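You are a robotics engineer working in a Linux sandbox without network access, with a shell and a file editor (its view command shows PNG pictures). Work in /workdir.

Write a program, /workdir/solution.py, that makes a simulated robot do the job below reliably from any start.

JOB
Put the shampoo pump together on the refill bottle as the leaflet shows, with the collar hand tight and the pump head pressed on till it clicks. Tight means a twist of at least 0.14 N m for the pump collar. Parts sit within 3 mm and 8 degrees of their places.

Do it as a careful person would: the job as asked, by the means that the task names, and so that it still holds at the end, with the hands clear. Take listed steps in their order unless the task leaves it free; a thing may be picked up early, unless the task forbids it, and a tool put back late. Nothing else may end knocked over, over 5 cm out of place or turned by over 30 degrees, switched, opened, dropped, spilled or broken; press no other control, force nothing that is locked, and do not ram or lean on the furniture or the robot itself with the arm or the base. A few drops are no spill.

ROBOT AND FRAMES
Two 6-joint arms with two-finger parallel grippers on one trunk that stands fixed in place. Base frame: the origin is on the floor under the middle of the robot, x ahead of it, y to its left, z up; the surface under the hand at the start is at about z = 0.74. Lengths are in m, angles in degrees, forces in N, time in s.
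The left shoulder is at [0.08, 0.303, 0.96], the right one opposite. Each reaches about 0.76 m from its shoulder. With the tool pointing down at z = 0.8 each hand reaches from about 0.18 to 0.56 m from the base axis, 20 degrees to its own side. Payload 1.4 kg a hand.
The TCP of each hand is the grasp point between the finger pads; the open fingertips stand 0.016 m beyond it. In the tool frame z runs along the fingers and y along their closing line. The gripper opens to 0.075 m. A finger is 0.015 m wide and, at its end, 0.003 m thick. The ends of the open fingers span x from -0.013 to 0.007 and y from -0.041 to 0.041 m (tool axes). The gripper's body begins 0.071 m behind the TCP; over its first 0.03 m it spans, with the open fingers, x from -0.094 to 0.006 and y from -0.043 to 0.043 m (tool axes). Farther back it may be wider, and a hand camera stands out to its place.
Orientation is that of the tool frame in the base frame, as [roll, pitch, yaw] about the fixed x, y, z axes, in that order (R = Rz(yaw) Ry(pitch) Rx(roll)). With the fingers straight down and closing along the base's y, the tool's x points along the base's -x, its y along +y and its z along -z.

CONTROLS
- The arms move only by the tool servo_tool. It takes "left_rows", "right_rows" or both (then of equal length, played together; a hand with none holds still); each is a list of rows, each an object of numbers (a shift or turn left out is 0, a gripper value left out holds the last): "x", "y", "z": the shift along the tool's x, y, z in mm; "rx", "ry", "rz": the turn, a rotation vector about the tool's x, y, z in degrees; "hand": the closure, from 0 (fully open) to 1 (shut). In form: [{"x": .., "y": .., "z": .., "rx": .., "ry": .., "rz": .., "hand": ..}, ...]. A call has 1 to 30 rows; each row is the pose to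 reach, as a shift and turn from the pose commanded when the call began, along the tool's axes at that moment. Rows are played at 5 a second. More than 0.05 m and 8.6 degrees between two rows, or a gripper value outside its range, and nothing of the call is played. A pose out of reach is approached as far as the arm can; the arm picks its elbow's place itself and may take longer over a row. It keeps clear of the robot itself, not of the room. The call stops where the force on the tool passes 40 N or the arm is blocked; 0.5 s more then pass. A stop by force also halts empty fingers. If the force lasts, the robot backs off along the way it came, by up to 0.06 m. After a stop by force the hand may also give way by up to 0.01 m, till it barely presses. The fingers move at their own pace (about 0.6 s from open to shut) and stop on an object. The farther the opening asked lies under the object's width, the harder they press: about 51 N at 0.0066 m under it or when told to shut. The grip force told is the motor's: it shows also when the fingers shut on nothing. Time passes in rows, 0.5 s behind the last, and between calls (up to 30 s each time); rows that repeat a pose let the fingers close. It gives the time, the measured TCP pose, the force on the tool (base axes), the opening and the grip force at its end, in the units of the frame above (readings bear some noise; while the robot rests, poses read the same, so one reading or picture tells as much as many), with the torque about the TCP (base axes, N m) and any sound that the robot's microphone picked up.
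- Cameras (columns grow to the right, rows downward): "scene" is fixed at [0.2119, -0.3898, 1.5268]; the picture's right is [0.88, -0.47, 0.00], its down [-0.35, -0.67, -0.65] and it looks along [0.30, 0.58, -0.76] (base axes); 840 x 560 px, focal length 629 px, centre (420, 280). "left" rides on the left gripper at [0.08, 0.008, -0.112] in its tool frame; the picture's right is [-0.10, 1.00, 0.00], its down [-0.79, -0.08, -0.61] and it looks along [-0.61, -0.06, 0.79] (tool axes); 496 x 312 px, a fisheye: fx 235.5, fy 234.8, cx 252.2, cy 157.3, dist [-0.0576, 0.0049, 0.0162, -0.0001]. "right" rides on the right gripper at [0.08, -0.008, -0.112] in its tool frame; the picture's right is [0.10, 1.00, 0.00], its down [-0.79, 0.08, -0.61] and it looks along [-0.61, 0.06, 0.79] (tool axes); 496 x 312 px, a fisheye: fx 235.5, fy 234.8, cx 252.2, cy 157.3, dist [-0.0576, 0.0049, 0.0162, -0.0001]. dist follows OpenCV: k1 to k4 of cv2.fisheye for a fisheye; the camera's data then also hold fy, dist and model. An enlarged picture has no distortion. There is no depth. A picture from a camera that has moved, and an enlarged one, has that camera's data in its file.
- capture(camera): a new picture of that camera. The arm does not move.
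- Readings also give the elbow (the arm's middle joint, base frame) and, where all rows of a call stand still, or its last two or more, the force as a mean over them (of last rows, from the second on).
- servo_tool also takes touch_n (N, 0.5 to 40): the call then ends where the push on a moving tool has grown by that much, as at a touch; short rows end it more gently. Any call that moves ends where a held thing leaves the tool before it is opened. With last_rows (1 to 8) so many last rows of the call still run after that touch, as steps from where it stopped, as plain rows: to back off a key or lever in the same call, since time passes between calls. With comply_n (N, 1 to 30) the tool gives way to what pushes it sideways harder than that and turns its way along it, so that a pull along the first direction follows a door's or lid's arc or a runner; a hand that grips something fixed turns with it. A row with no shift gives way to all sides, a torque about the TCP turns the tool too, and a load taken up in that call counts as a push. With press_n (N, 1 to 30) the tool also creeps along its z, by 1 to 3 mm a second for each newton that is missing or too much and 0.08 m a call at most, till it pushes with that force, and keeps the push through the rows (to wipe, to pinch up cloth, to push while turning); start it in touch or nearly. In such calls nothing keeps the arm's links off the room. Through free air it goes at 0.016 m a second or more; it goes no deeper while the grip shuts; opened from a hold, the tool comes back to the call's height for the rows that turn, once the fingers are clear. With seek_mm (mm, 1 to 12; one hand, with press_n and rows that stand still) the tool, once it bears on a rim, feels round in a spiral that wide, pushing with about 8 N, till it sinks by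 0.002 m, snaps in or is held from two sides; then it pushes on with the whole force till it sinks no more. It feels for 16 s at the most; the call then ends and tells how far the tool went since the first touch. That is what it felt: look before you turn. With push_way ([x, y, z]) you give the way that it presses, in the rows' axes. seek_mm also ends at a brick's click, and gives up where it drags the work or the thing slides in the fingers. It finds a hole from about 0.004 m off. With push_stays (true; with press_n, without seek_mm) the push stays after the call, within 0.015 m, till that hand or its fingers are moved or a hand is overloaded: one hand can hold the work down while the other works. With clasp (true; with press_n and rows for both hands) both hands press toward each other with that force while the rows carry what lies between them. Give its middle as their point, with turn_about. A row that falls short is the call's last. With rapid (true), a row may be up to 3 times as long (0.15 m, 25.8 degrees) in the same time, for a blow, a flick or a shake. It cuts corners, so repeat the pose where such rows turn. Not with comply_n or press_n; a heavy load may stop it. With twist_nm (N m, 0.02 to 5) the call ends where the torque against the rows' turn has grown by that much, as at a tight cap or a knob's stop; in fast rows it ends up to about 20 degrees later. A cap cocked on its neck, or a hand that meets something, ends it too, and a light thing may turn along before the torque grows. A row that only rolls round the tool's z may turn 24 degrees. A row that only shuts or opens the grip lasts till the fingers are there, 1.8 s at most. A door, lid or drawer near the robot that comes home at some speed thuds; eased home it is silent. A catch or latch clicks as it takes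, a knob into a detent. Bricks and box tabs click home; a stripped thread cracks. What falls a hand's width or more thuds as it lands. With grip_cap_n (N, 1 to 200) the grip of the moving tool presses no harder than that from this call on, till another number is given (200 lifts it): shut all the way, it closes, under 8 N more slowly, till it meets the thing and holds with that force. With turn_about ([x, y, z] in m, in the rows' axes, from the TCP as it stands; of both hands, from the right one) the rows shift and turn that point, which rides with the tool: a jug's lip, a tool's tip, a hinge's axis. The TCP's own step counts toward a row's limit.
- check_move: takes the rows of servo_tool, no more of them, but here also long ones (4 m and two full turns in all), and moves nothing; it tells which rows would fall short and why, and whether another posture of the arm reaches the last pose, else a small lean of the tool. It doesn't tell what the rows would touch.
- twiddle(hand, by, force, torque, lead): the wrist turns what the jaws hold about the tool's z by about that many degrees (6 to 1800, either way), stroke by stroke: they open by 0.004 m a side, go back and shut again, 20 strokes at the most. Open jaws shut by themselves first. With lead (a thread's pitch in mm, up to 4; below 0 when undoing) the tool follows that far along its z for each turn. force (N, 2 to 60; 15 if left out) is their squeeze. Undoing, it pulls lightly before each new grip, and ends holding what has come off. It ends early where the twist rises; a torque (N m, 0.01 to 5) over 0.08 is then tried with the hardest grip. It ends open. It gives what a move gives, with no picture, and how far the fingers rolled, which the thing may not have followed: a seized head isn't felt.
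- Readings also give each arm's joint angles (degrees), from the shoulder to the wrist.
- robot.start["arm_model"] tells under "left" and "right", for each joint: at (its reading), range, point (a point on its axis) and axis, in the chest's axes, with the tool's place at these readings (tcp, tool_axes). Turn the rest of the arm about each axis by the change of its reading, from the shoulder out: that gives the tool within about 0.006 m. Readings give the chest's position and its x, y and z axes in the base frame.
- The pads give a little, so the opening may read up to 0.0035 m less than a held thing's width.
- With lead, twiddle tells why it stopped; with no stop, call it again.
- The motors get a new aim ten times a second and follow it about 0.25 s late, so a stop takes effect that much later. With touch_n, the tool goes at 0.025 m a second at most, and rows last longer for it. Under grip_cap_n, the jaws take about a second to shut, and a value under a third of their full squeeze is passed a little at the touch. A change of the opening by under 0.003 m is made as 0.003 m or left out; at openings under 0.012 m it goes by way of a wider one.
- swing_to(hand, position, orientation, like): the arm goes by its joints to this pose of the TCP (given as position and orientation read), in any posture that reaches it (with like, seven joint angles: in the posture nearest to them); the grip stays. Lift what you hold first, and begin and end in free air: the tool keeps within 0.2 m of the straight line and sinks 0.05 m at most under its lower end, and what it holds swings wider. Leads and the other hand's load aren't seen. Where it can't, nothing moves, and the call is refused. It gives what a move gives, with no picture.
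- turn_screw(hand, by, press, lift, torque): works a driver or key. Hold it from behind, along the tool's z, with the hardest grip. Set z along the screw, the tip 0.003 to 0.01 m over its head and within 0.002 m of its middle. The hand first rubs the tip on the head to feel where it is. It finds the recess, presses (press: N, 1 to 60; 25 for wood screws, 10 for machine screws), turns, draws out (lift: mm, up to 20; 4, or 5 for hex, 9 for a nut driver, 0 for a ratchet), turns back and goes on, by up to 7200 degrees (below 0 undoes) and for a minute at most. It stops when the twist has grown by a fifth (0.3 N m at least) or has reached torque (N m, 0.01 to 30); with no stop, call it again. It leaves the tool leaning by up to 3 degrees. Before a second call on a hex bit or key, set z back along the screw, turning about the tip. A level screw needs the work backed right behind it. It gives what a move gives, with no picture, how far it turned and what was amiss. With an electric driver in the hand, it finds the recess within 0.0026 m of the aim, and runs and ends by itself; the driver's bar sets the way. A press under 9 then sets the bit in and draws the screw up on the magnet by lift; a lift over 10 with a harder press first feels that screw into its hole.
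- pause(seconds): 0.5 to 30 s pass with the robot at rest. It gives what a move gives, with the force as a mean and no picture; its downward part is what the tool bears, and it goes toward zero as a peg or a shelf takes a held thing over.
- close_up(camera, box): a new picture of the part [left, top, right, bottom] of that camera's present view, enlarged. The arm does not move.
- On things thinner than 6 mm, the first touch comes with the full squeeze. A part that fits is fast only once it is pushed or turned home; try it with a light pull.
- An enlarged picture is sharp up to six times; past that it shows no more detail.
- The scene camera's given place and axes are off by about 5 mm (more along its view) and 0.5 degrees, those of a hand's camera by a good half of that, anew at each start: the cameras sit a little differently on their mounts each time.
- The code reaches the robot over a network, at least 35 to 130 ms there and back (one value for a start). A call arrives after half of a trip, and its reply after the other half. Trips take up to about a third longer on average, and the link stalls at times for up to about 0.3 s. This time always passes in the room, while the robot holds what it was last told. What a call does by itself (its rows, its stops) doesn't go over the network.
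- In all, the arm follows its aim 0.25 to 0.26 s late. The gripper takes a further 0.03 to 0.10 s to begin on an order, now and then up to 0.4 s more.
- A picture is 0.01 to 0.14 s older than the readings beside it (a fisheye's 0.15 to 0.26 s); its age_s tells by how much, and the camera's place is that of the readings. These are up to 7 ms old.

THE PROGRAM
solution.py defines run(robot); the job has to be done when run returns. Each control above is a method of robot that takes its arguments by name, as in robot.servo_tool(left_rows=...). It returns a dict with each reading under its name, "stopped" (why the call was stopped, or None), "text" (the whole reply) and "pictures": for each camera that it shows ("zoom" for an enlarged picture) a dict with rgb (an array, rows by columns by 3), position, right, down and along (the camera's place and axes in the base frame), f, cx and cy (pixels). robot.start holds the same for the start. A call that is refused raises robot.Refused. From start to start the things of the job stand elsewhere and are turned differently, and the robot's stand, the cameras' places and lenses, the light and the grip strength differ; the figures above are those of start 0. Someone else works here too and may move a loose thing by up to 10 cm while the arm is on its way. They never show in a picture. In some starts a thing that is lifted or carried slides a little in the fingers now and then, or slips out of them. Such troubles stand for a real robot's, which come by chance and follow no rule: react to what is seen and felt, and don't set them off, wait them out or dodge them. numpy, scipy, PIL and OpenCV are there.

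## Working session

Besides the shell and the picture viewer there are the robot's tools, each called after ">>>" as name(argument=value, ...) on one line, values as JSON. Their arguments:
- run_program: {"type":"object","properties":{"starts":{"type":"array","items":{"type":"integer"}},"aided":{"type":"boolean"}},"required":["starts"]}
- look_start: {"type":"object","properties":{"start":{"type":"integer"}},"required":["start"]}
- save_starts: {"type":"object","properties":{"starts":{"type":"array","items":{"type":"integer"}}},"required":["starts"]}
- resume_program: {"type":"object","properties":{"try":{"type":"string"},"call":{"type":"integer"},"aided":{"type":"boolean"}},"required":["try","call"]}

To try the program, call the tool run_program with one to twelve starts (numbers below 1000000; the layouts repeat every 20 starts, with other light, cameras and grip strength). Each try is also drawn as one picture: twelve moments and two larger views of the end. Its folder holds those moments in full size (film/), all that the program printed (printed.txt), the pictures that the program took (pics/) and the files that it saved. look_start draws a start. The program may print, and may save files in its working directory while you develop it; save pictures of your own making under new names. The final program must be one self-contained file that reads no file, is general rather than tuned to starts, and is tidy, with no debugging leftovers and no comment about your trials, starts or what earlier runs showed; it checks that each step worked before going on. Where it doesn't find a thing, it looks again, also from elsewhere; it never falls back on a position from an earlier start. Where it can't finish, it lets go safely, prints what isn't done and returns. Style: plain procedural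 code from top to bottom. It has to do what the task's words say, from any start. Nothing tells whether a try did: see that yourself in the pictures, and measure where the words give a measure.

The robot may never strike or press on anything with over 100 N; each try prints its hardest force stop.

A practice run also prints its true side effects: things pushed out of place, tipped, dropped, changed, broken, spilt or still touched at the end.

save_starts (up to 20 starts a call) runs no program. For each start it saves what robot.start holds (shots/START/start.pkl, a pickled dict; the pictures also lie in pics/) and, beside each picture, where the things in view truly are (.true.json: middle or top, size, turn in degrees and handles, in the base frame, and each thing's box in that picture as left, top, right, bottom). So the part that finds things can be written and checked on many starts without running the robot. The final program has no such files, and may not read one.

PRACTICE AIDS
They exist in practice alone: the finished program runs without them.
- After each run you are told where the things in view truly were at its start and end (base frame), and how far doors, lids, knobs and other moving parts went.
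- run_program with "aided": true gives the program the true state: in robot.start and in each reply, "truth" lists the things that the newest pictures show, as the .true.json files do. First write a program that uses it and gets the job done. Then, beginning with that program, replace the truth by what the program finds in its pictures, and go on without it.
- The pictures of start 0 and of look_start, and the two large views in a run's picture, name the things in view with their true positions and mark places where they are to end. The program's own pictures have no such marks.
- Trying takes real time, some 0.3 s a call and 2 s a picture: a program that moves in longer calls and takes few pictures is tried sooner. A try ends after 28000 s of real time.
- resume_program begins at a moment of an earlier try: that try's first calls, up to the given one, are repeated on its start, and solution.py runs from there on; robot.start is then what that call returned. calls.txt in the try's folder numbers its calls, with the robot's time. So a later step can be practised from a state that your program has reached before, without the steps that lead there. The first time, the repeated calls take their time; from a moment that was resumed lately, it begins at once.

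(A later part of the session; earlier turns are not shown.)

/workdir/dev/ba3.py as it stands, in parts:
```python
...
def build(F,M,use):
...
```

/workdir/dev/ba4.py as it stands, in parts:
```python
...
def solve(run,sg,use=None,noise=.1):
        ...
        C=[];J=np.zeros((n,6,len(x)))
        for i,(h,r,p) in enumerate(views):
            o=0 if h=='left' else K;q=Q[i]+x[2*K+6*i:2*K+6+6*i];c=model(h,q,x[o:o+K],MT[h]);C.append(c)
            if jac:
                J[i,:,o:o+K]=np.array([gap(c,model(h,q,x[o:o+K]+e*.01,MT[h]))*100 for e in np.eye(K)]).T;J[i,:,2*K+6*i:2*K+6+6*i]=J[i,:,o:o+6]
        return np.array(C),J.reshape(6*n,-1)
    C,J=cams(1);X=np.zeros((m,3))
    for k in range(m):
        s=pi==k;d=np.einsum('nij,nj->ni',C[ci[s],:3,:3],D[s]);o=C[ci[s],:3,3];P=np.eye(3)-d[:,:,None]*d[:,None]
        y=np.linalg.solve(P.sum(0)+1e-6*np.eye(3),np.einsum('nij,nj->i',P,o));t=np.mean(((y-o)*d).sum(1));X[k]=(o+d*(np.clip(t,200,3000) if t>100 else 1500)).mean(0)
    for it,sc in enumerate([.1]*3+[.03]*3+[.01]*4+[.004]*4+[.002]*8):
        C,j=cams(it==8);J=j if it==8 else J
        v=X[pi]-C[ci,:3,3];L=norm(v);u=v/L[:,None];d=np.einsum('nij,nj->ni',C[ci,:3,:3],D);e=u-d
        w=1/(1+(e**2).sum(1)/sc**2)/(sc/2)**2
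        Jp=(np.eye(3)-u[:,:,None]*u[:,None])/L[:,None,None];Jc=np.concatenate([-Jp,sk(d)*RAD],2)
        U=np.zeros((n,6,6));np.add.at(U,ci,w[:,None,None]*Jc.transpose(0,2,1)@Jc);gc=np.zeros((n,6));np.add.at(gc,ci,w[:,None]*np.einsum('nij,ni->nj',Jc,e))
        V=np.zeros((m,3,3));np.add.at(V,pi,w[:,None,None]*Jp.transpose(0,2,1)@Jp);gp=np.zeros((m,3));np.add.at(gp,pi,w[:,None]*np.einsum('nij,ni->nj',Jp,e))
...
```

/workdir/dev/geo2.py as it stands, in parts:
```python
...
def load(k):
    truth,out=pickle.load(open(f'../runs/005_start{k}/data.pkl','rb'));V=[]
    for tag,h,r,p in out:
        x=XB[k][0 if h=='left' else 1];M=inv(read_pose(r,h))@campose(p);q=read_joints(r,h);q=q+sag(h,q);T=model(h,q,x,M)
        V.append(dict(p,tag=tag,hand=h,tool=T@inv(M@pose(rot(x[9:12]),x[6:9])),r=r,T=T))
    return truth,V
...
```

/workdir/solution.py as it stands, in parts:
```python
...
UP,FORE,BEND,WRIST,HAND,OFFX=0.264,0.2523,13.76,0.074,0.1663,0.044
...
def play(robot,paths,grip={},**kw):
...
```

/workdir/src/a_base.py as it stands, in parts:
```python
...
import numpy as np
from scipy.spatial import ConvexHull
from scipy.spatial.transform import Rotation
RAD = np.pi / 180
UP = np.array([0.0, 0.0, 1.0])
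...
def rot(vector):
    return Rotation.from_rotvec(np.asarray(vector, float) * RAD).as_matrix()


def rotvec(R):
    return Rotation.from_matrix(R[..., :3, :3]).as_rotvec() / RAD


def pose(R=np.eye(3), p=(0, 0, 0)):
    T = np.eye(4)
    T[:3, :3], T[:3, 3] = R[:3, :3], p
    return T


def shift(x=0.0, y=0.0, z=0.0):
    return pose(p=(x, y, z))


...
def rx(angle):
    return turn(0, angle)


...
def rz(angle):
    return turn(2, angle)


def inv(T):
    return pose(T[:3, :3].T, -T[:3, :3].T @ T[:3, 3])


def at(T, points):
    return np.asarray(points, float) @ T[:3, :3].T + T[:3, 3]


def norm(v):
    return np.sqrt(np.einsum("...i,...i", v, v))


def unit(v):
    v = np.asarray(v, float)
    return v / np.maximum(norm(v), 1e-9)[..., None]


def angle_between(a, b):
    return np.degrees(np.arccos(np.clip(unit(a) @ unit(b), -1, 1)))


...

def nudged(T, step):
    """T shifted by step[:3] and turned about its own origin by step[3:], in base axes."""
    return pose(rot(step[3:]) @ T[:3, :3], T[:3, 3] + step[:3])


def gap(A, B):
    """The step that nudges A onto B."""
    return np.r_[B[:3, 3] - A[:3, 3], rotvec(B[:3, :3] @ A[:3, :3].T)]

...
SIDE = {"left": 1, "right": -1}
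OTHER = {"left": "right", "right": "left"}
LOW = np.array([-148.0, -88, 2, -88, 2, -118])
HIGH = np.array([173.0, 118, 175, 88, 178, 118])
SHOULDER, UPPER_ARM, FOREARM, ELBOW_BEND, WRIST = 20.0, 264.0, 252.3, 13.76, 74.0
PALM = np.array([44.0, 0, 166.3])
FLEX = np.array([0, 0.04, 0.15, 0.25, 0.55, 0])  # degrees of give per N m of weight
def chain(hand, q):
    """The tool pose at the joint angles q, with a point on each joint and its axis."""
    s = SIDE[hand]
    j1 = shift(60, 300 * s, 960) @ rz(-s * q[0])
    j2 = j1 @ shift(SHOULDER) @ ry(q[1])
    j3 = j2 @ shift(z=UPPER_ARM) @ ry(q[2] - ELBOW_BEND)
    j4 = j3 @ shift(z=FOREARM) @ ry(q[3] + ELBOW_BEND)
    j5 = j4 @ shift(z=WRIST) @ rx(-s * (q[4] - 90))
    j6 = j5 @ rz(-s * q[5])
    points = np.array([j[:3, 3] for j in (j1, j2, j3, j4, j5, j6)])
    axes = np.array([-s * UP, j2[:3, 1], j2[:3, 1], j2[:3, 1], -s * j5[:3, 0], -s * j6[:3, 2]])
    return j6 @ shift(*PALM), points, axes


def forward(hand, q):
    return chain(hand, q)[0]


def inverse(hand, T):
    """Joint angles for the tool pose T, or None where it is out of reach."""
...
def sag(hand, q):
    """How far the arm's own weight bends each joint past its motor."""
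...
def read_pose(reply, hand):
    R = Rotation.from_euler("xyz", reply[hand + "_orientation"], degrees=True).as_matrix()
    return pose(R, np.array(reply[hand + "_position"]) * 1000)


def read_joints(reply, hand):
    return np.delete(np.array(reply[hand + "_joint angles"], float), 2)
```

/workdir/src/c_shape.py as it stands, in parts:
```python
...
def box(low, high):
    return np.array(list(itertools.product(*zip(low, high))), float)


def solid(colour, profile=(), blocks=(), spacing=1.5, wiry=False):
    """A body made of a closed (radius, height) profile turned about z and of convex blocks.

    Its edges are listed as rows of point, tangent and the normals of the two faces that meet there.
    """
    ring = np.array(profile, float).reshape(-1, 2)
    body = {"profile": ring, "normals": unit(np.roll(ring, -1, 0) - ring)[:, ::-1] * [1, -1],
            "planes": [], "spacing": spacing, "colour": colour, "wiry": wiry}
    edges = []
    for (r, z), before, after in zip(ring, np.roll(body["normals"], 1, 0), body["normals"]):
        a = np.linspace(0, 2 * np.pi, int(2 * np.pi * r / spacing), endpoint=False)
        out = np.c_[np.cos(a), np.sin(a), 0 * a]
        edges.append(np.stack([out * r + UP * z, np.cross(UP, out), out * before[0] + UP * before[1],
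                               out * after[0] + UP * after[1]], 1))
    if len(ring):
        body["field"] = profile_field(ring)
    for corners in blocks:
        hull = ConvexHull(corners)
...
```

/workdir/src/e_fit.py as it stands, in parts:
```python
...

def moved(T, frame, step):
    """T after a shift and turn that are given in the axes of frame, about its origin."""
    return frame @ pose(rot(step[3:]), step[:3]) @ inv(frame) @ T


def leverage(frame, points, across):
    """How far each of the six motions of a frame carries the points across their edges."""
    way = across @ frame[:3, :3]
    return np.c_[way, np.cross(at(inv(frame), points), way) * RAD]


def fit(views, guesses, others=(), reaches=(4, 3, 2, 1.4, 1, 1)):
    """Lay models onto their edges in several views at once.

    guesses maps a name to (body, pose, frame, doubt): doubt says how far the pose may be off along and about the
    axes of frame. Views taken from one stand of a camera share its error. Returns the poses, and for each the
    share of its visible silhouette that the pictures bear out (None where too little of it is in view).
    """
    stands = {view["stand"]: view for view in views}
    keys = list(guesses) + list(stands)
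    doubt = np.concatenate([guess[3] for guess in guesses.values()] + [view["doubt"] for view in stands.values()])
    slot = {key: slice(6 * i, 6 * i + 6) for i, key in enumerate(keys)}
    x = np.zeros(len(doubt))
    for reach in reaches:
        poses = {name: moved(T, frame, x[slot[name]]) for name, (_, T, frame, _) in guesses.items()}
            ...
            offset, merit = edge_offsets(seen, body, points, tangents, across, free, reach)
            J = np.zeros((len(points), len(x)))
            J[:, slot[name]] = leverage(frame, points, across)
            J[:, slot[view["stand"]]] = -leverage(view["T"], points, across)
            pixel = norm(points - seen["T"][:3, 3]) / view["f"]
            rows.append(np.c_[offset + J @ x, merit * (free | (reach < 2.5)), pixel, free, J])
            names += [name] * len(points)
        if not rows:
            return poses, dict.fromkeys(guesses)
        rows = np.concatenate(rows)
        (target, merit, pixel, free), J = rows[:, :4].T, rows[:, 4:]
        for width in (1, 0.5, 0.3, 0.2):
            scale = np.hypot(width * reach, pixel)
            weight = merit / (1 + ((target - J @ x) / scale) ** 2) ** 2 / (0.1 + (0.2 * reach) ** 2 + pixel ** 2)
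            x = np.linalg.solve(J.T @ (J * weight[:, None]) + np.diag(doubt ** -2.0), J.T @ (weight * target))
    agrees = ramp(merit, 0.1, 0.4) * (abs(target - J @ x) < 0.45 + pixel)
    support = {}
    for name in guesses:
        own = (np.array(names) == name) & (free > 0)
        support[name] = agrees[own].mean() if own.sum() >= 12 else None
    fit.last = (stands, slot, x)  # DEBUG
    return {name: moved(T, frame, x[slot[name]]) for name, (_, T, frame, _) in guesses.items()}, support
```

```bash
cd /workdir
python3 - <<'E'
s=open('/workdir/src/a_base.py').read()
s=s.replace('from scipy.spatial import ConvexHull','from scipy.sparse import coo_matrix\nfrom scipy.sparse.csgraph import connected_components\nfrom scipy.spatial import ConvexHull')
s=s.replace('PALM = np','HAND = np').replace('shift(*PALM)','shift(*HAND)').replace('-PALM','-HAND')
s=s.replace('''def nudged(T, step):
    """T shifted by step[:3] and turned about its own origin by step[3:], in base axes."""
    return pose(rot(step[3:]) @ T[:3, :3], T[:3, 3] + step[:3])


def gap(A, B):
    """The step that nudges A onto B."""
''','''def moved(T, frame, step):
    """T after a shift and a turn that are given in the axes of frame, about its origin."""
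    return frame @ pose(rot(step[3:]), step[:3]) @ inv(frame) @ T


def nudged(T, step):
    """T after a shift and a turn about its own origin, in base axes."""
    return moved(T, shift(*T[:3, 3]), step)


def gap(A, B):
    """The step that nudges A onto B."""
''')
open('/workdir/src/a_base.py','w').write(s)
s=open('/workdir/src/e_fit.py').read()
a=s.index('def moved(');b=s.index('def leverage(');s=s[:a]+s[b:]
open('/workdir/src/e_fit.py','w').write(s)
s=open('/workdir/src/c_shape.py').read()
s=s.replace('''    edges = []
    for (r, z), before''','''    body["pieces"] = [np.vstack([disc(*a), disc(*b)]) for a, b in zip(ring, ring[1:]) if a[1] != b[1]] + list(blocks)
    edges = []
    for (r, z), before''').replace('''def solid(colour''','''def disc(radius, z, x=0.0, y=0.0, count=16):
    a = np.linspace(0, 2 * np.pi, count, endpoint=False)
    return np.c_[x + radius * np.cos(a), y + radius * np.sin(a), np.full(count, z)]


def stud(radius, low, high, x, y):
    return np.vstack([disc(radius, z, x, y, 10) for z in (low, high)])


def skin(corners, spacing):
    """Points spread over the faces of a convex block."""
    points = []
    for a, b, c in corners[ConvexHull(corners).simplices]:
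        n = int(max(norm(b - a), norm(c - a), norm(c - b)) / spacing) + 1
        points += [a + (i * (b - a) + j * (c - a)) / n for i in range(n + 1) for j in range(n + 1 - i)]
    points = np.array(points)
    return np.vstack([corners, points[np.unique((points // spacing), axis=0, return_index=True)[1]]])


def solid(colour''')
open('/workdir/src/c_shape.py','w').write(s)
E
cat > src/d_models.py <<'E'


# ---------------------------------------------------------------- the things and the grippers

def sphere(radius, height):
    return [(radius * np.sin(a * RAD) * (a < 180), height - radius * np.cos(a * RAD)) for a in range(0, 181, 20)]


# Each body stands on z = 0 the way up that it is built in. The nozzle, and the bottle's label turned by 90, face x.
VALVE_BOARD = [box((-85, -75, 0), (85, 75, 8)), box((-15.5, 25, 7), (15.5, 56, 80))]
PLUNGER_BOARD = [box((-80, -75, 0), (80, 75, 8))]
BODIES = {
    "bottle": solid("amber", [(0, 0), (26.5, 0), (28.6, 2.5), (28.6, 84), (27.6, 89.4), (22.4, 98), (18.5, 104.3),
                              (18.5, 122), (16.3, 122), (16.3, 3), (0, 3)], spacing=2.5),
    "seal": solid("red", [(12.7, 0), (14.2, 0), (15.6, 1.4), (15.6, 6), (18.5, 6), (18.5, 11), (13.7, 11),
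                          (12.7, 10)]),
    "barrel": solid("white", [(0, 0), (2.4, 0), (3.5, 1), (3.5, 69), (9, 69), (12.25, 74), (12.25, 119), (18.3, 119),
                              (18.3, 123), (13, 123), (13, 131), (11, 131), (9.9, 129.8), (9.9, 75), (0, 75)]),
    "ball": solid("grey", sphere(6.5, 6.5)),
    "spring": solid("white", [(0, 0), (8.9, 0), (8.9, 29.8), (0, 29.8)], wiry=True),
    "piston": solid("blue", [(0, 0), (7.8, 0), (9, 1.2), (9, 11), (8, 11.7), (5.9, 11.7), (5.9, 48.5), (4.5, 50),
                             (0, 50)]),
    "collar": solid("black", [(20, 0), (22.9, 0), (22.9, 30.5), (22, 33.3), (21, 35.5), (6.6, 35.5), (6.6, 32.3),
                              (20, 32.3)]),
    "head": solid("black", [(6.2, 0), (10.4, 0), (10.4, 12.4), (14, 12.4), (14, 21.8), (12, 24), (0, 24), (0, 12),
                            (6.2, 12)], [box((12, -4, 14), (46, 4, 21)), box((39.5, -2.2, 8), (44, 2.2, 15))]),
    "valve board": solid("pine", blocks=VALVE_BOARD + [stud(6, 7, 16, 56, 32), stud(11.5, 7, 12, -51, -39)], spacing=8),
    "plunger board": solid("pine", blocks=PLUNGER_BOARD + [stud(6, 7, 16, -22, -42), stud(15, 7, 16, -43, 40)],
                           spacing=8),
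}
# What a camera makes out. Of the mirror-bright ball, that is the grey patch where it reflects the room.
LOOKS = {**BODIES, "ball": solid("grey", sphere(4.6, 8.9), spacing=1),
         "valve board": solid("pine", blocks=VALVE_BOARD, spacing=5),
         "plunger board": solid("pine", blocks=PLUNGER_BOARD, spacing=5)}
PARTS = ["seal", "barrel", "ball", "spring", "piston", "collar", "head"]
BOARDS = ["valve board", "plunger board"]

OPEN = 75.0
# A finger's cross-sections in the tool frame: z, x from and to, thickness.
SECTIONS = [(15.5, -4.2, 4.4, 0.8), (14, -5.4, 6.1, 2.5), (-0.5, -18.3, 6.1, 5.1), (-12.5, -31, 6, 7.4),
            (-32.5, -51, 9.5, 13), (-48, -80, 13, 22), (-53, -94, 15, 27), (-64, -94, 15, 27)]


def finger_blocks(side):
    cuts = [[(x, side * y, z) for x in (low, high) for y in (0, thick)] for z, low, high, thick in SECTIONS]
    return [np.array(sum(cuts[a:b], []), float) for a, b in ((0, 3), (2, 4), (3, 5), (4, 6), (5, 8))]


PALM_BLOCKS = [box((-94, -45, -88), (8, 45, -62)), stud(31, -170, -86, -44, 0), box((-96, -25, -122), (-70, 25, -86))]
CAMERA_BLOCKS = [box((-20, -14, -132), (70, 14, -114)), box((64, -25, -134), (100, 25, -96))]
PALM = solid("black", blocks=PALM_BLOCKS, spacing=20)
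CAMERA = solid("black", blocks=CAMERA_BLOCKS, spacing=20)
FINGERS = {side: solid("black", blocks=finger_blocks(side), spacing=6) for side in (-1, 1)}
FINGERTIPS = {side: solid("black", blocks=finger_blocks(side)[:2], spacing=0.6) for side in (-1, 1)}
PALM_SKIN = np.vstack([skin(block, 14) for block in PALM_BLOCKS + CAMERA_BLOCKS])
FINGER_SKIN = np.vstack([skin(block, spacing) for block, spacing in zip(finger_blocks(1), (3, 5, 7, 10, 12))])
TIPS = shift(z=12)
E
cat > src/f_robot.py <<'E'


# ---------------------------------------------------------------- driving the arms

PLAY = np.array([0.27, 0.66, 0.5, 0.45, 0.42, 0.4])  # how far friction lets each joint trail its command
DROOP = np.array([0, 0, 0.17, 0, 0, 0])
JAWS = shift(y=1.2)  # the middle between the fingers, seen from the tool frame

arms = {}    # for each hand: its calibration, its last readings, its command and what it holds
places = {}  # the pose of each thing that is not in a hand
fixed = {}   # bodies that are only to be kept clear of


def true_pose(hand, q):
    """Where the jaws really are when the motors read q."""
    arm = arms[hand]
    return arm["base"] @ forward(hand, q + arm["offset"] + sag(hand, q)) @ JAWS


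def tool(hand):
    return true_pose(hand, arms[hand]["q"])


def joints_for(hand, T, spare=2.0):
    """The motor angles that bring the jaws to T, or None where a joint would have less than spare left."""
    q = inverse(hand, inv(arms[hand]["base"]) @ T @ inv(JAWS))
    if q is None:
        return None
    q = q - arms[hand]["offset"]
    if (q < LOW + spare).any() or (q > HIGH - spare).any() or q[2] < ELBOW_BEND + 8 + spare:
        return None
    return q - sag(hand, q)


def note(reply):
    for hand, arm in arms.items():
        q = inverse(hand, read_pose(reply, hand))
        arm["q"] = read_joints(reply, hand) if q is None else q
        arm["opening"] = reply[hand + "_grip_width"] * 1000
    return reply


def ease(robot, hand):
    """Set the hand's command to where the hand is, so that it is known again and presses on nothing."""
    arm = arms[hand]
    arm["command"] = q = arm["q"]
    T = forward(hand, q)
    angles = Rotation.from_matrix(T[:3, :3]).as_euler("xyz", degrees=True)
    try:
        note(robot.swing_to(hand=hand, position=(T[:3, 3] / 1000).tolist(), orientation=angles.tolist(),
                            like=np.insert(q, 2, 0).tolist()))
    except robot.Refused:
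        pass


def command(robot, paths, **options):
    """Send joint commands, one row each, for one or both hands. Returns the last reply."""
    count = max(len(path) for path in paths.values())
    for first in range(0, count, 30):
        rows = {}
        for hand, path in paths.items():
            start = inv(forward(hand, arms[hand]["command"]))
            part = [path[min(i, len(path) - 1)] for i in range(first, min(first + 30, count))]
            steps = [start @ forward(hand, q) for q in part]
            rows[hand + "_rows"] = [dict(zip(("x", "y", "z", "rx", "ry", "rz"), np.r_[T[:3, 3], rotvec(T)].tolist()))
                                    for T in steps]
            arms[hand]["command"] = part[-1]
        reply = note(robot.servo_tool(**rows, **options))
        if reply["stopped"]:
            log("stopped:", reply["text"])  # DEBUG
            for hand in paths:
                ease(robot, hand)
            break
    return reply


def follow(robot, paths, **options):
    """Take the joints through these angles, leading each by its play. Returns the last reply."""
    commands = {}
    for hand, path in paths.items():
        arm = arms[hand]
        last, lead, commands[hand] = arm["q"], arm["command"] + DROOP - arm["q"], []
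        for q in [*path, path[-1]]:
            lead = np.clip(lead + 8 * (q - last), -PLAY, PLAY)
            commands[hand].append(q - DROOP + lead)
            last = q
    return command(robot, commands, **options)


def paced(count):
    """Fractions of a way for count rows, starting and ending slowly."""
    t = np.arange(1, count + 1) / count
    return 0.45 * t + 0.55 * t * t * (3 - 2 * t)


def sweep(hand, start, end, speed=1.0):
    """Rows straight through joint space, none longer than a row may be."""
    poses = [forward(hand, start + (end - start) * t) for t in np.linspace(0, 1, 9)]
    steps = np.array([gap(a, b) for a, b in zip(poses, poses[1:])])
    count = 8 * max(norm(steps[:, :3]).max() / 30, norm(steps[:, 3:]).max() / 5.6) / speed
    return [start + (end - start) * t for t in paced(int(count) + 1)]


def glide(robot, hand, goal, pace=12.0, **options):
    """Move the jaws on a straight line, pace mm a row. Returns whether nothing stopped them."""
    start = tool(hand)
    step = gap(start, goal)
    count = int(max(norm(step[:3]) / pace, norm(step[3:]) / 3)) + 1
    path = [joints_for(hand, nudged(start, step * t), -1) for t in paced(count)]
    path = list(itertools.takewhile(lambda q: q is not None, path))
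    return bool(path) and not follow(robot, {hand: path}, **options)["stopped"] and len(path) == count


def settle(robot, hand, goal, within, point=TIPS[:3, 3]):
    """Trim the joints till a point that rides with the jaws is near its place."""
    arm, q = arms[hand], joints_for(hand, goal, -1)
    for _ in range(4):
        if q is None or norm((at(tool(hand), point) - at(goal, point)) * [1, 1, 0.6]) < within:
            return
        error, lead = q - arm["q"], arm["command"] + DROOP - arm["q"]
        limit = np.where(error * lead > 0, np.clip(abs(lead), PLAY, PLAY + 0.5), PLAY)
        wanted = q - DROOP + np.clip(lead + 12 * error, -limit, limit)
        command(robot, {hand: [np.where(abs(error) > 0.06, wanted, arm["command"])] * 2})


def jaws(robot, hand, opening, force=None):
    """Open the jaws to a width, or shut them with a force."""
    options = {"grip_cap_n": force} if force else {}
    rows = [{"hand": float(np.clip(1 - opening / OPEN, 0, 1))}] * (4 if force else 1)
    return note(robot.servo_tool(**{hand + "_rows": rows}, **options))


# ---------------------------------------------------------------- taking pictures

def camera_pose(picture):
    u, _, v = np.linalg.svd(np.c_[picture["right"], picture["down"], picture["along"]])
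    return pose(u @ v, np.array(picture["position"]) * 1000)


def bent(lens, angle):
    """How far from the middle of a fisheye picture, in focal lengths, a ray at this angle falls."""
    return angle * (1 + sum(k * angle ** (2 * i + 2) for i, k in enumerate(lens["dist"])))


def gripper(hand, T, opening, margin=0.0):
    """The bodies of a gripper with their poses and margins."""
    fingers = [(FINGERS[side], T @ shift(y=side * opening / 2), margin / 3) for side in (-1, 1)]
    return fingers + [(PALM, T, margin)]


def locate_view(view):
    """Work out from a view's readings where its camera and the two grippers were."""
    hand, poses = view["hand"], {hand: true_pose(hand, q) for hand, (q, _) in view["readings"].items()}
    view["T"] = poses[hand] @ arms[hand]["mount"]
    view["hands"] = (gripper(hand, poses[hand], view["readings"][hand][1], 1.5)
                     + gripper(OTHER[hand], poses[OTHER[hand]], view["readings"][OTHER[hand]][1], 5)
                     + [(CAMERA, poses[OTHER[hand]], 5)])
    return view


def close_up(robot, hand, point, radius):
    """An enlarged picture from a hand's camera of what lies within radius of a point, or None if out of view."""
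    arm = arms[hand]
    lens, p = arm["lens"], at(inv(tool(hand) @ arm["mount"]), point)
    height, width = lens["size"]
    middle = [lens["cx"], lens["cy"]] + lens["f"] * unit(p[:2]) * bent(lens, angle_between(p, UP) * RAD)
    if not (30 < middle[0] < width - 30 and 0 < middle[1] < height):
        return None
    half = np.clip(lens["f"] * np.arctan(radius / norm(p)), 41, 120)
    middle = np.clip(middle, half, [width - half, height - half])
    picture = robot.close_up(camera=hand, box=np.r_[middle - half, middle + half].round().astype(int).tolist())
    picture = picture["pictures"]["zoom"]
    return locate_view({"rgb": cv2.GaussianBlur(picture["rgb"], (0, 0), 0.8), "f": picture["f"], "cx": picture["cx"],
                        "cy": picture["cy"], "hand": hand, "table": arm["table"], "stand": (hand, *arm["q"]),
                        "doubt": np.array([1, 1, 1, 0.12, 0.12, 0.12]),
                        "readings": {h: (a["q"], a["opening"]) for h, a in arms.items()}})


def aimed(hand, eye, target, roll=0.0, lift=18.0):
    """The pose of the jaws at which the camera sees the target from eye, clear of the fingers."""
    along = unit(np.asarray(target, float) - eye)
    right = unit(np.cross(UP, along + [1e-3, 0, 0]))
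    right = unit(right - along * (right @ along))
    return pose(np.c_[right, np.cross(along, right), along], eye) @ rz(roll) @ rx(-lift) @ inv(arms[hand]["mount"])
E
cat > src/h_calib.py <<'E'


# ---------------------------------------------------------------- calibrating the arms by their own pictures

def fit_mount(robot, hand):
    """Correct the camera's place on the gripper by where it sees the two fingertips."""
    T, half = tool(hand), arms[hand]["opening"] / 2
    views = [close_up(robot, hand, at(T, [0, side * half, 2]), 24) for side in (-1, 1)]
    stumps = [(solid("black", blocks=[box((-60, -70, -40), (30, 70, -9))], spacing=50), T, 0)]
    for view in views:
        view.update(hands=stumps, doubt=np.array([4, 4, 6, 0.01, 0.01, 0.01]))
    guesses = {side: (FINGERTIPS[side], T @ shift(y=side * half), T, np.full(6, 0.01)) for side in (-1, 1)}
    _, support, cameras = fit(views, guesses, reaches=(7, 7, 5, 3, 2, 1.4, 1, 1))
    log("mount", hand, support, gap(T @ arms[hand]["mount"], cameras[views[0]["stand"]]))  # DEBUG
    seen = min(share or 0 for share in support.values()) > 0.6
    if seen:
        arms[hand]["mount"] = inv(T) @ cameras[views[0]["stand"]]
    return seen


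def features(lens, grey, mask):
    """Rays to the distinctive spots of a fisheye picture, and their descriptors."""
    large = cv2.resize(grey, None, fx=2, fy=2, interpolation=cv2.INTER_CUBIC)
    spots, marks = cv2.SIFT_create(1200, contrastThreshold=0.02).detectAndCompute(large, mask)
    flat = (np.array([spot.pt for spot in spots]) + 0.25) / 2 - 0.5 - [lens["cx"], lens["cy"]]
    flat /= [lens["f"], lens["fy"]]
    angles = np.linspace(0, 1.4, 300)
    angle = np.interp(norm(flat), bent(lens, angles), angles)
    return np.c_[unit(flat) * np.sin(angle)[:, None], np.cos(angle)], np.sqrt(marks / marks.sum(1, keepdims=True))


def tracks(shots):
    """Spots that three or more pictures share: for each sighting its picture, its spot and its ray."""
    masks = {}
    for hand in SIDE:
        own_body = np.percentile([shot["grey"] for shot in shots if shot["hand"] == hand], 85, axis=0) < 110
        masks[hand] = cv2.resize(1 - cv2.dilate(own_body.astype(np.uint8), np.ones((7, 7))), None, fx=2, fy=2)
    found = [features(arms[shot["hand"]]["lens"], shot["grey"], masks[shot["hand"]]) for shot in shots]
    first = np.cumsum([0] + [len(rays) for rays, _ in found])
    links = []
    for i, j in itertools.combinations(range(len(shots)), 2):
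        alike = found[i][1] @ found[j][1].T
        best, (second, top) = alike.argmax(1), np.partition(alike, -2, axis=1)[:, -2:].T
        own = np.flatnonzero((alike.argmax(0)[best] == np.arange(len(best))) & (1 - top < 0.55 * (1 - second)))
        if len(own) >= 15:
            a, b = found[i][0][own], found[j][0][best[own]]
            _, good = cv2.findEssentialMat(a[:, :2] / a[:, 2:], b[:, :2] / b[:, 2:], np.eye(3), cv2.USAC_DEFAULT,
                                           0.999, 0.003)
            if good is not None and good.sum() >= 14:
                links.append(np.c_[first[i] + own, first[j] + best[own]][good.ravel() > 0])
    links = np.concatenate(links).T
    _, spot = connected_components(coo_matrix((np.ones(links.shape[1]), links), (first[-1],) * 2), directed=False)
    shot = np.repeat(np.arange(len(shots)), np.diff(first))
    seen = coo_matrix((np.ones(len(spot)), (spot, shot))).toarray()
    keep = ((seen.sum(1) >= 3) & (seen.max(1) == 1))[spot]
    return shot[keep], np.unique(spot[keep], return_inverse=True)[1], np.vstack([rays for rays, _ in found])[keep]


def totals(index, values):
    out = np.zeros((index.max() + 1, *values.shape[1:]))
    np.add.at(out, index, values)
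    return out


def calibrate(shots):
    """Find the joints' zero errors and the cameras' and shoulders' true places by bundle adjustment.

    Returns the spots that the pictures share, in the base frame.
    """
    shot, spot, rays = tracks(shots)
    nominal = {hand: arms[hand]["mount"] for hand in SIDE}
    own = {"left": slice(0, 18), "right": slice(18, 36)}
    doubt = np.r_[np.concatenate([[2.0] * 6 + [arms[hand]["mount doubt"]] * 3 + [0.25] * 3 + [8, 3, 2, 0.3, 0.3, 0.001]
                                  for hand in own]), np.full(6 * len(shots), 0.1)]
    x, count = np.zeros(len(doubt)), len(shots)

    def camera(i, x):
        hand = shots[i]["hand"]
        offset, mount, base = x[own[hand]].reshape(3, 6)
        arms[hand].update(offset=offset, mount=moved(nominal[hand], TIPS, mount),
                          base=moved(np.eye(4), shift(60, 300 * SIDE[hand], 960), base))
        return true_pose(hand, shots[i]["q"] + x[36 + 6 * i:42 + 6 * i]) @ arms[hand]["mount"]

    for step, scale in enumerate([0.1] * 3 + [0.03] * 3 + [0.01] * 4 + [0.004] * 4 + [0.002] * 8):
        if step in (0, 10):
            J = np.zeros((count, 6, len(x)))
            for i in range(count):
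                columns, here = own[shots[i]["hand"]], camera(i, x)
                J[i, :, columns] = np.transpose([gap(here, camera(i, x + d / 100)) * 100 for d in np.eye(len(x))[columns]])
                J[i, :, 36 + 6 * i:42 + 6 * i] = J[i, :, columns][:, :6]
            J = J.reshape(6 * count, -1)
        cameras = np.array([camera(i, x) for i in range(count)])
        eye, ray = cameras[shot, :3, 3], np.einsum("nij,nj->ni", cameras[shot, :3, :3], rays)
        if step == 0:
            flat = np.eye(3) - ray[:, :, None] * ray[:, None]
            spots = np.linalg.solve(totals(spot, flat + 1e-6 * np.eye(3)), totals(spot, flat @ eye[..., None]))[..., 0]
            depth = (totals(spot, ((spots[spot] - eye) * ray).sum(1)) / np.bincount(spot))[spot]
            depth = np.where(depth > 100, np.clip(depth, 200, 3000), 1500)
            spots = totals(spot, eye + ray * depth[:, None]) / np.bincount(spot)[:, None]
        way = unit(spots[spot] - eye)
        root = 2 / np.sqrt(scale ** 2 + norm(way - ray) ** 2)[:, None, None]
        miss = root * (way - ray)[..., None]
        by_spot = root * (np.eye(3) - way[:, :, None] * way[:, None]) / norm(spots[spot] - eye)[:, None, None]
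        by_camera = np.concatenate([-by_spot, root * RAD * np.cross(np.eye(3), ray[:, None])], 2)
        loose = np.linalg.inv(totals(spot, by_spot.mT @ by_spot) + 3e-6 * np.eye(3))
        pull = totals(spot, by_spot.mT @ miss)
        both = np.zeros((count, len(spots), 6, 3))
        both[shot, spot] = by_camera.mT @ by_spot
        through, both = [m.transpose(0, 2, 1, 3).reshape(6 * count, -1) for m in (both @ loose, both)]
        firm, push = -through @ both.T, -through @ pull.ravel()
        for i in range(count):
            rows = by_camera[shot == i].reshape(-1, 6)
            firm[6 * i:6 * i + 6, 6 * i:6 * i + 6] += rows.T @ rows
            push[6 * i:6 * i + 6] += rows.T @ miss[shot == i].ravel()
        change = -np.linalg.solve(J.T @ firm @ J + np.diag(doubt ** -2.0), J.T @ push + x / doubt ** 2)
        x += change
        spots -= (loose @ (pull + (both.T @ J @ change).reshape(-1, 3, 1)))[..., 0]
    for i in range(count):
        camera(i, x)
    log("calibration", len(spots), np.bincount(shot), np.median(norm(way - ray)) * 235, x[:18], x[18:36], x[36:].std())  # DEBUG
    return spots[totals(spot, norm(way - ray)) / np.bincount(spot) < 0.003]
E
python3 - <<'E'
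s=open('/workdir/src/e_fit.py').read()
a=s.index('    fit.last');s=s[:a]+'''    return ({name: moved(T, frame, x[slot[name]]) for name, (_, T, frame, _) in guesses.items()}, support,
            {stand: moved(view["T"], view["T"], x[slot[stand]]) for stand, view in stands.items()})
'''
s=s.replace("return poses, dict.fromkeys(guesses)","return poses, dict.fromkeys(guesses), {stand: view[\"T\"] for stand, view in stands.items()}")
s=s.replace('''Returns the poses, and for each the
    share of its visible silhouette that the pictures bear out (None where too little of it is in view).''','''Returns the poses; for each the
    share of its visible silhouette that the pictures bear out (None where too little is in view); and the cameras.''')
open('/workdir/src/e_fit.py','w').write(s)
E
cat > dev/lib.py <<'E'
import glob,pickle,sys,os,time
for f in sorted(glob.glob('/workdir/src/*.py')): exec(compile(open(f).read(),f,'exec'))
np.set_printoptions(precision=2,suppress=True,linewidth=200)
def log(*a): print(*a)
def sheet(ims,name='/workdir/pics/v.png',cols=4,size=400):
    ims=[cv2.resize(i,(size,size),interpolation=cv2.INTER_AREA) for i in ims]
    while len(ims)%cols: ims.append(np.zeros_like(ims[0]))
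    cv2.imwrite(name,np.vstack([np.hstack(ims[i:i+cols]) for i in range(0,len(ims),cols)])[...,::-1])
E
cd dev; cat > p1.py <<'E'
from lib import *
st=pickle.load(open('../shots/0/start.pkl','rb'))
for h in SIDE: arms[h]=dict(base=np.eye(4),offset=np.zeros(6),mount=inv(read_pose(st,h)@JAWS)@camera_pose(st['pictures'][h]))
print(len(PALM_SKIN),len(FINGER_SKIN))
for eye,tg,roll in (((215,330,1080),(240,330,740),0),((300,520,1040),(500,330,740),0),((430,540,1040),(510,340,740),-30),((400,330,1090),(500,330,740),0),((280,130,1030),(500,290,740),20),((190,280,960),(560,130,800),0),((370,330,1040),(500,90,740),20),((380,150,1090),(490,90,740),0),((230,200,1130),(620,200,800),-45)):
    T=aimed('left',np.array(eye,float),tg,roll);q=joints_for('left',T);print(eye,T[:3,3].round(),q if q is None else q.round(),chain('left',q)[1][3:5].round().tolist() if q is not None else inverse('left',T))
for k in range(20):
    st=pickle.load(open(f'../shots/{k}/start.pkl','rb'));print(k,st['left_position'],st['right_position'],read_joints(st,'left')[5],read_joints(st,'right')[5],end=' | ' if k%2==0 else '\n')
E
python3 p1.py
```

```text
485 392
(215, 330, 1080) [263. 331. 951.] [ -7.   9. 105.  80.  92.  -1.] [[369.0, 336.0, 1174.0], [350.0, 334.0, 1103.0]]
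(300, 520, 1040) [386. 440. 968.] [-27.  14.  89.  67.  68. -63.] [[361.0, 454.0, 1216.0], [371.0, 459.0, 1143.0]]
(430, 540, 1040) [487. 451. 951.] None None
(400, 330, 1090) [473. 331. 973.] None None
(280, 130, 1030) [382. 189. 958.] [ 26.  15.  91.  67. 115.  49.] [[368.0, 151.0, 1203.0], [376.0, 147.0, 1129.0]]
(190, 280, 960) [317. 230. 946.] [ 11. -35. 146.  20.  81.  -2.] [[177.0, 278.0, 1142.0], [231.0, 268.0, 1094.0]]
(370, 330, 1040) [415. 223. 966.] [ 12.   5. 102.  51.  77. -59.] [[349.0, 237.0, 1207.0], [376.0, 231.0, 1138.0]]
(380, 150, 1090) [451. 113. 978.] None None
(230, 200, 1130) [ 348.  228. 1064.] [  0. -19. 109.  54.  76.  49.] [[239.0, 299.0, 1271.0], [283.0, 299.0, 1211.0]]
0 [0.3276, 0.3427, 0.9989] [0.2709, -0.0235, 0.9995] -8.2 47.2 | 1 [0.2537, 0.4738, 0.9976] [0.2712, -0.4502, 0.9961] -35.7 -29.9
2 [0.2051, 0.5189, 0.9973] [0.3014, -0.3934, 0.9958] -48.6 -17.6 | 3 [0.275, 0.2784, 1.0205] [0.3107, -0.3701, 0.9968] 4.3 -12.8
4 [0.2823, 0.1788, 0.9984] [0.2832, -0.4339, 0.9971] 24.4 -26.1 | 5 [0.3411, 0.2466, 0.9993] [0.2947, -0.4138, 0.9957] 9.2 -21.6
6 [0.3087, 0.2474, 0.9984] [0.2661, -0.0643, 0.9993] 10.5 43.1 | 7 [0.3355, 0.287, 0.9987] [0.3043, -0.3879, 0.9978] 2.6 -16.5
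8 [0.3169, 0.2345, 1.0305] [0.3012, -0.4022, 0.9968] 12.0 -19.3 | 9 [0.2595, 0.4628, 0.9978] [0.2562, -0.0977, 1.0253] -33.4 40.1
10 [0.3172, 0.236, 0.9985] [0.2904, -0.4209, 0.9959] 12.1 -23.3 | 11 [0.2571, 0.0957, 0.9989] [0.2703, -0.4533, 1.024] 40.3 -30.5
12 [0.233, 0.4935, 1.0241] [0.2686, -0.0419, 1.0] -41.2 45.1 | 13 [0.3018, 0.1403, 0.9995] [0.2986, -0.1476, 0.9993] 28.8 27.9
14 [0.2702, 0.4562, 0.9974] [0.2563, -0.4687, 1.0282] -31.2 -34.6 | 15 [0.3259, 0.2218, 0.9989] [0.2671, -0.0518, 1.0002] 13.8 44.2
16 [0.2958, 0.1582, 0.9989] [0.2762, -0.4426, 0.997] 27.1 -28.4 | 17 [0.2814, 0.1801, 0.9987] [0.2658, -0.066, 0.9994] 24.2 43.0
18 [0.3046, 0.1344, 0.9993] [0.3094, -0.1212, 0.9996] 29.4 30.8 | 19 [0.3042, 0.2508, 0.9984] [0.2937, -0.4175, 0.9959] 9.5 -22.5
```

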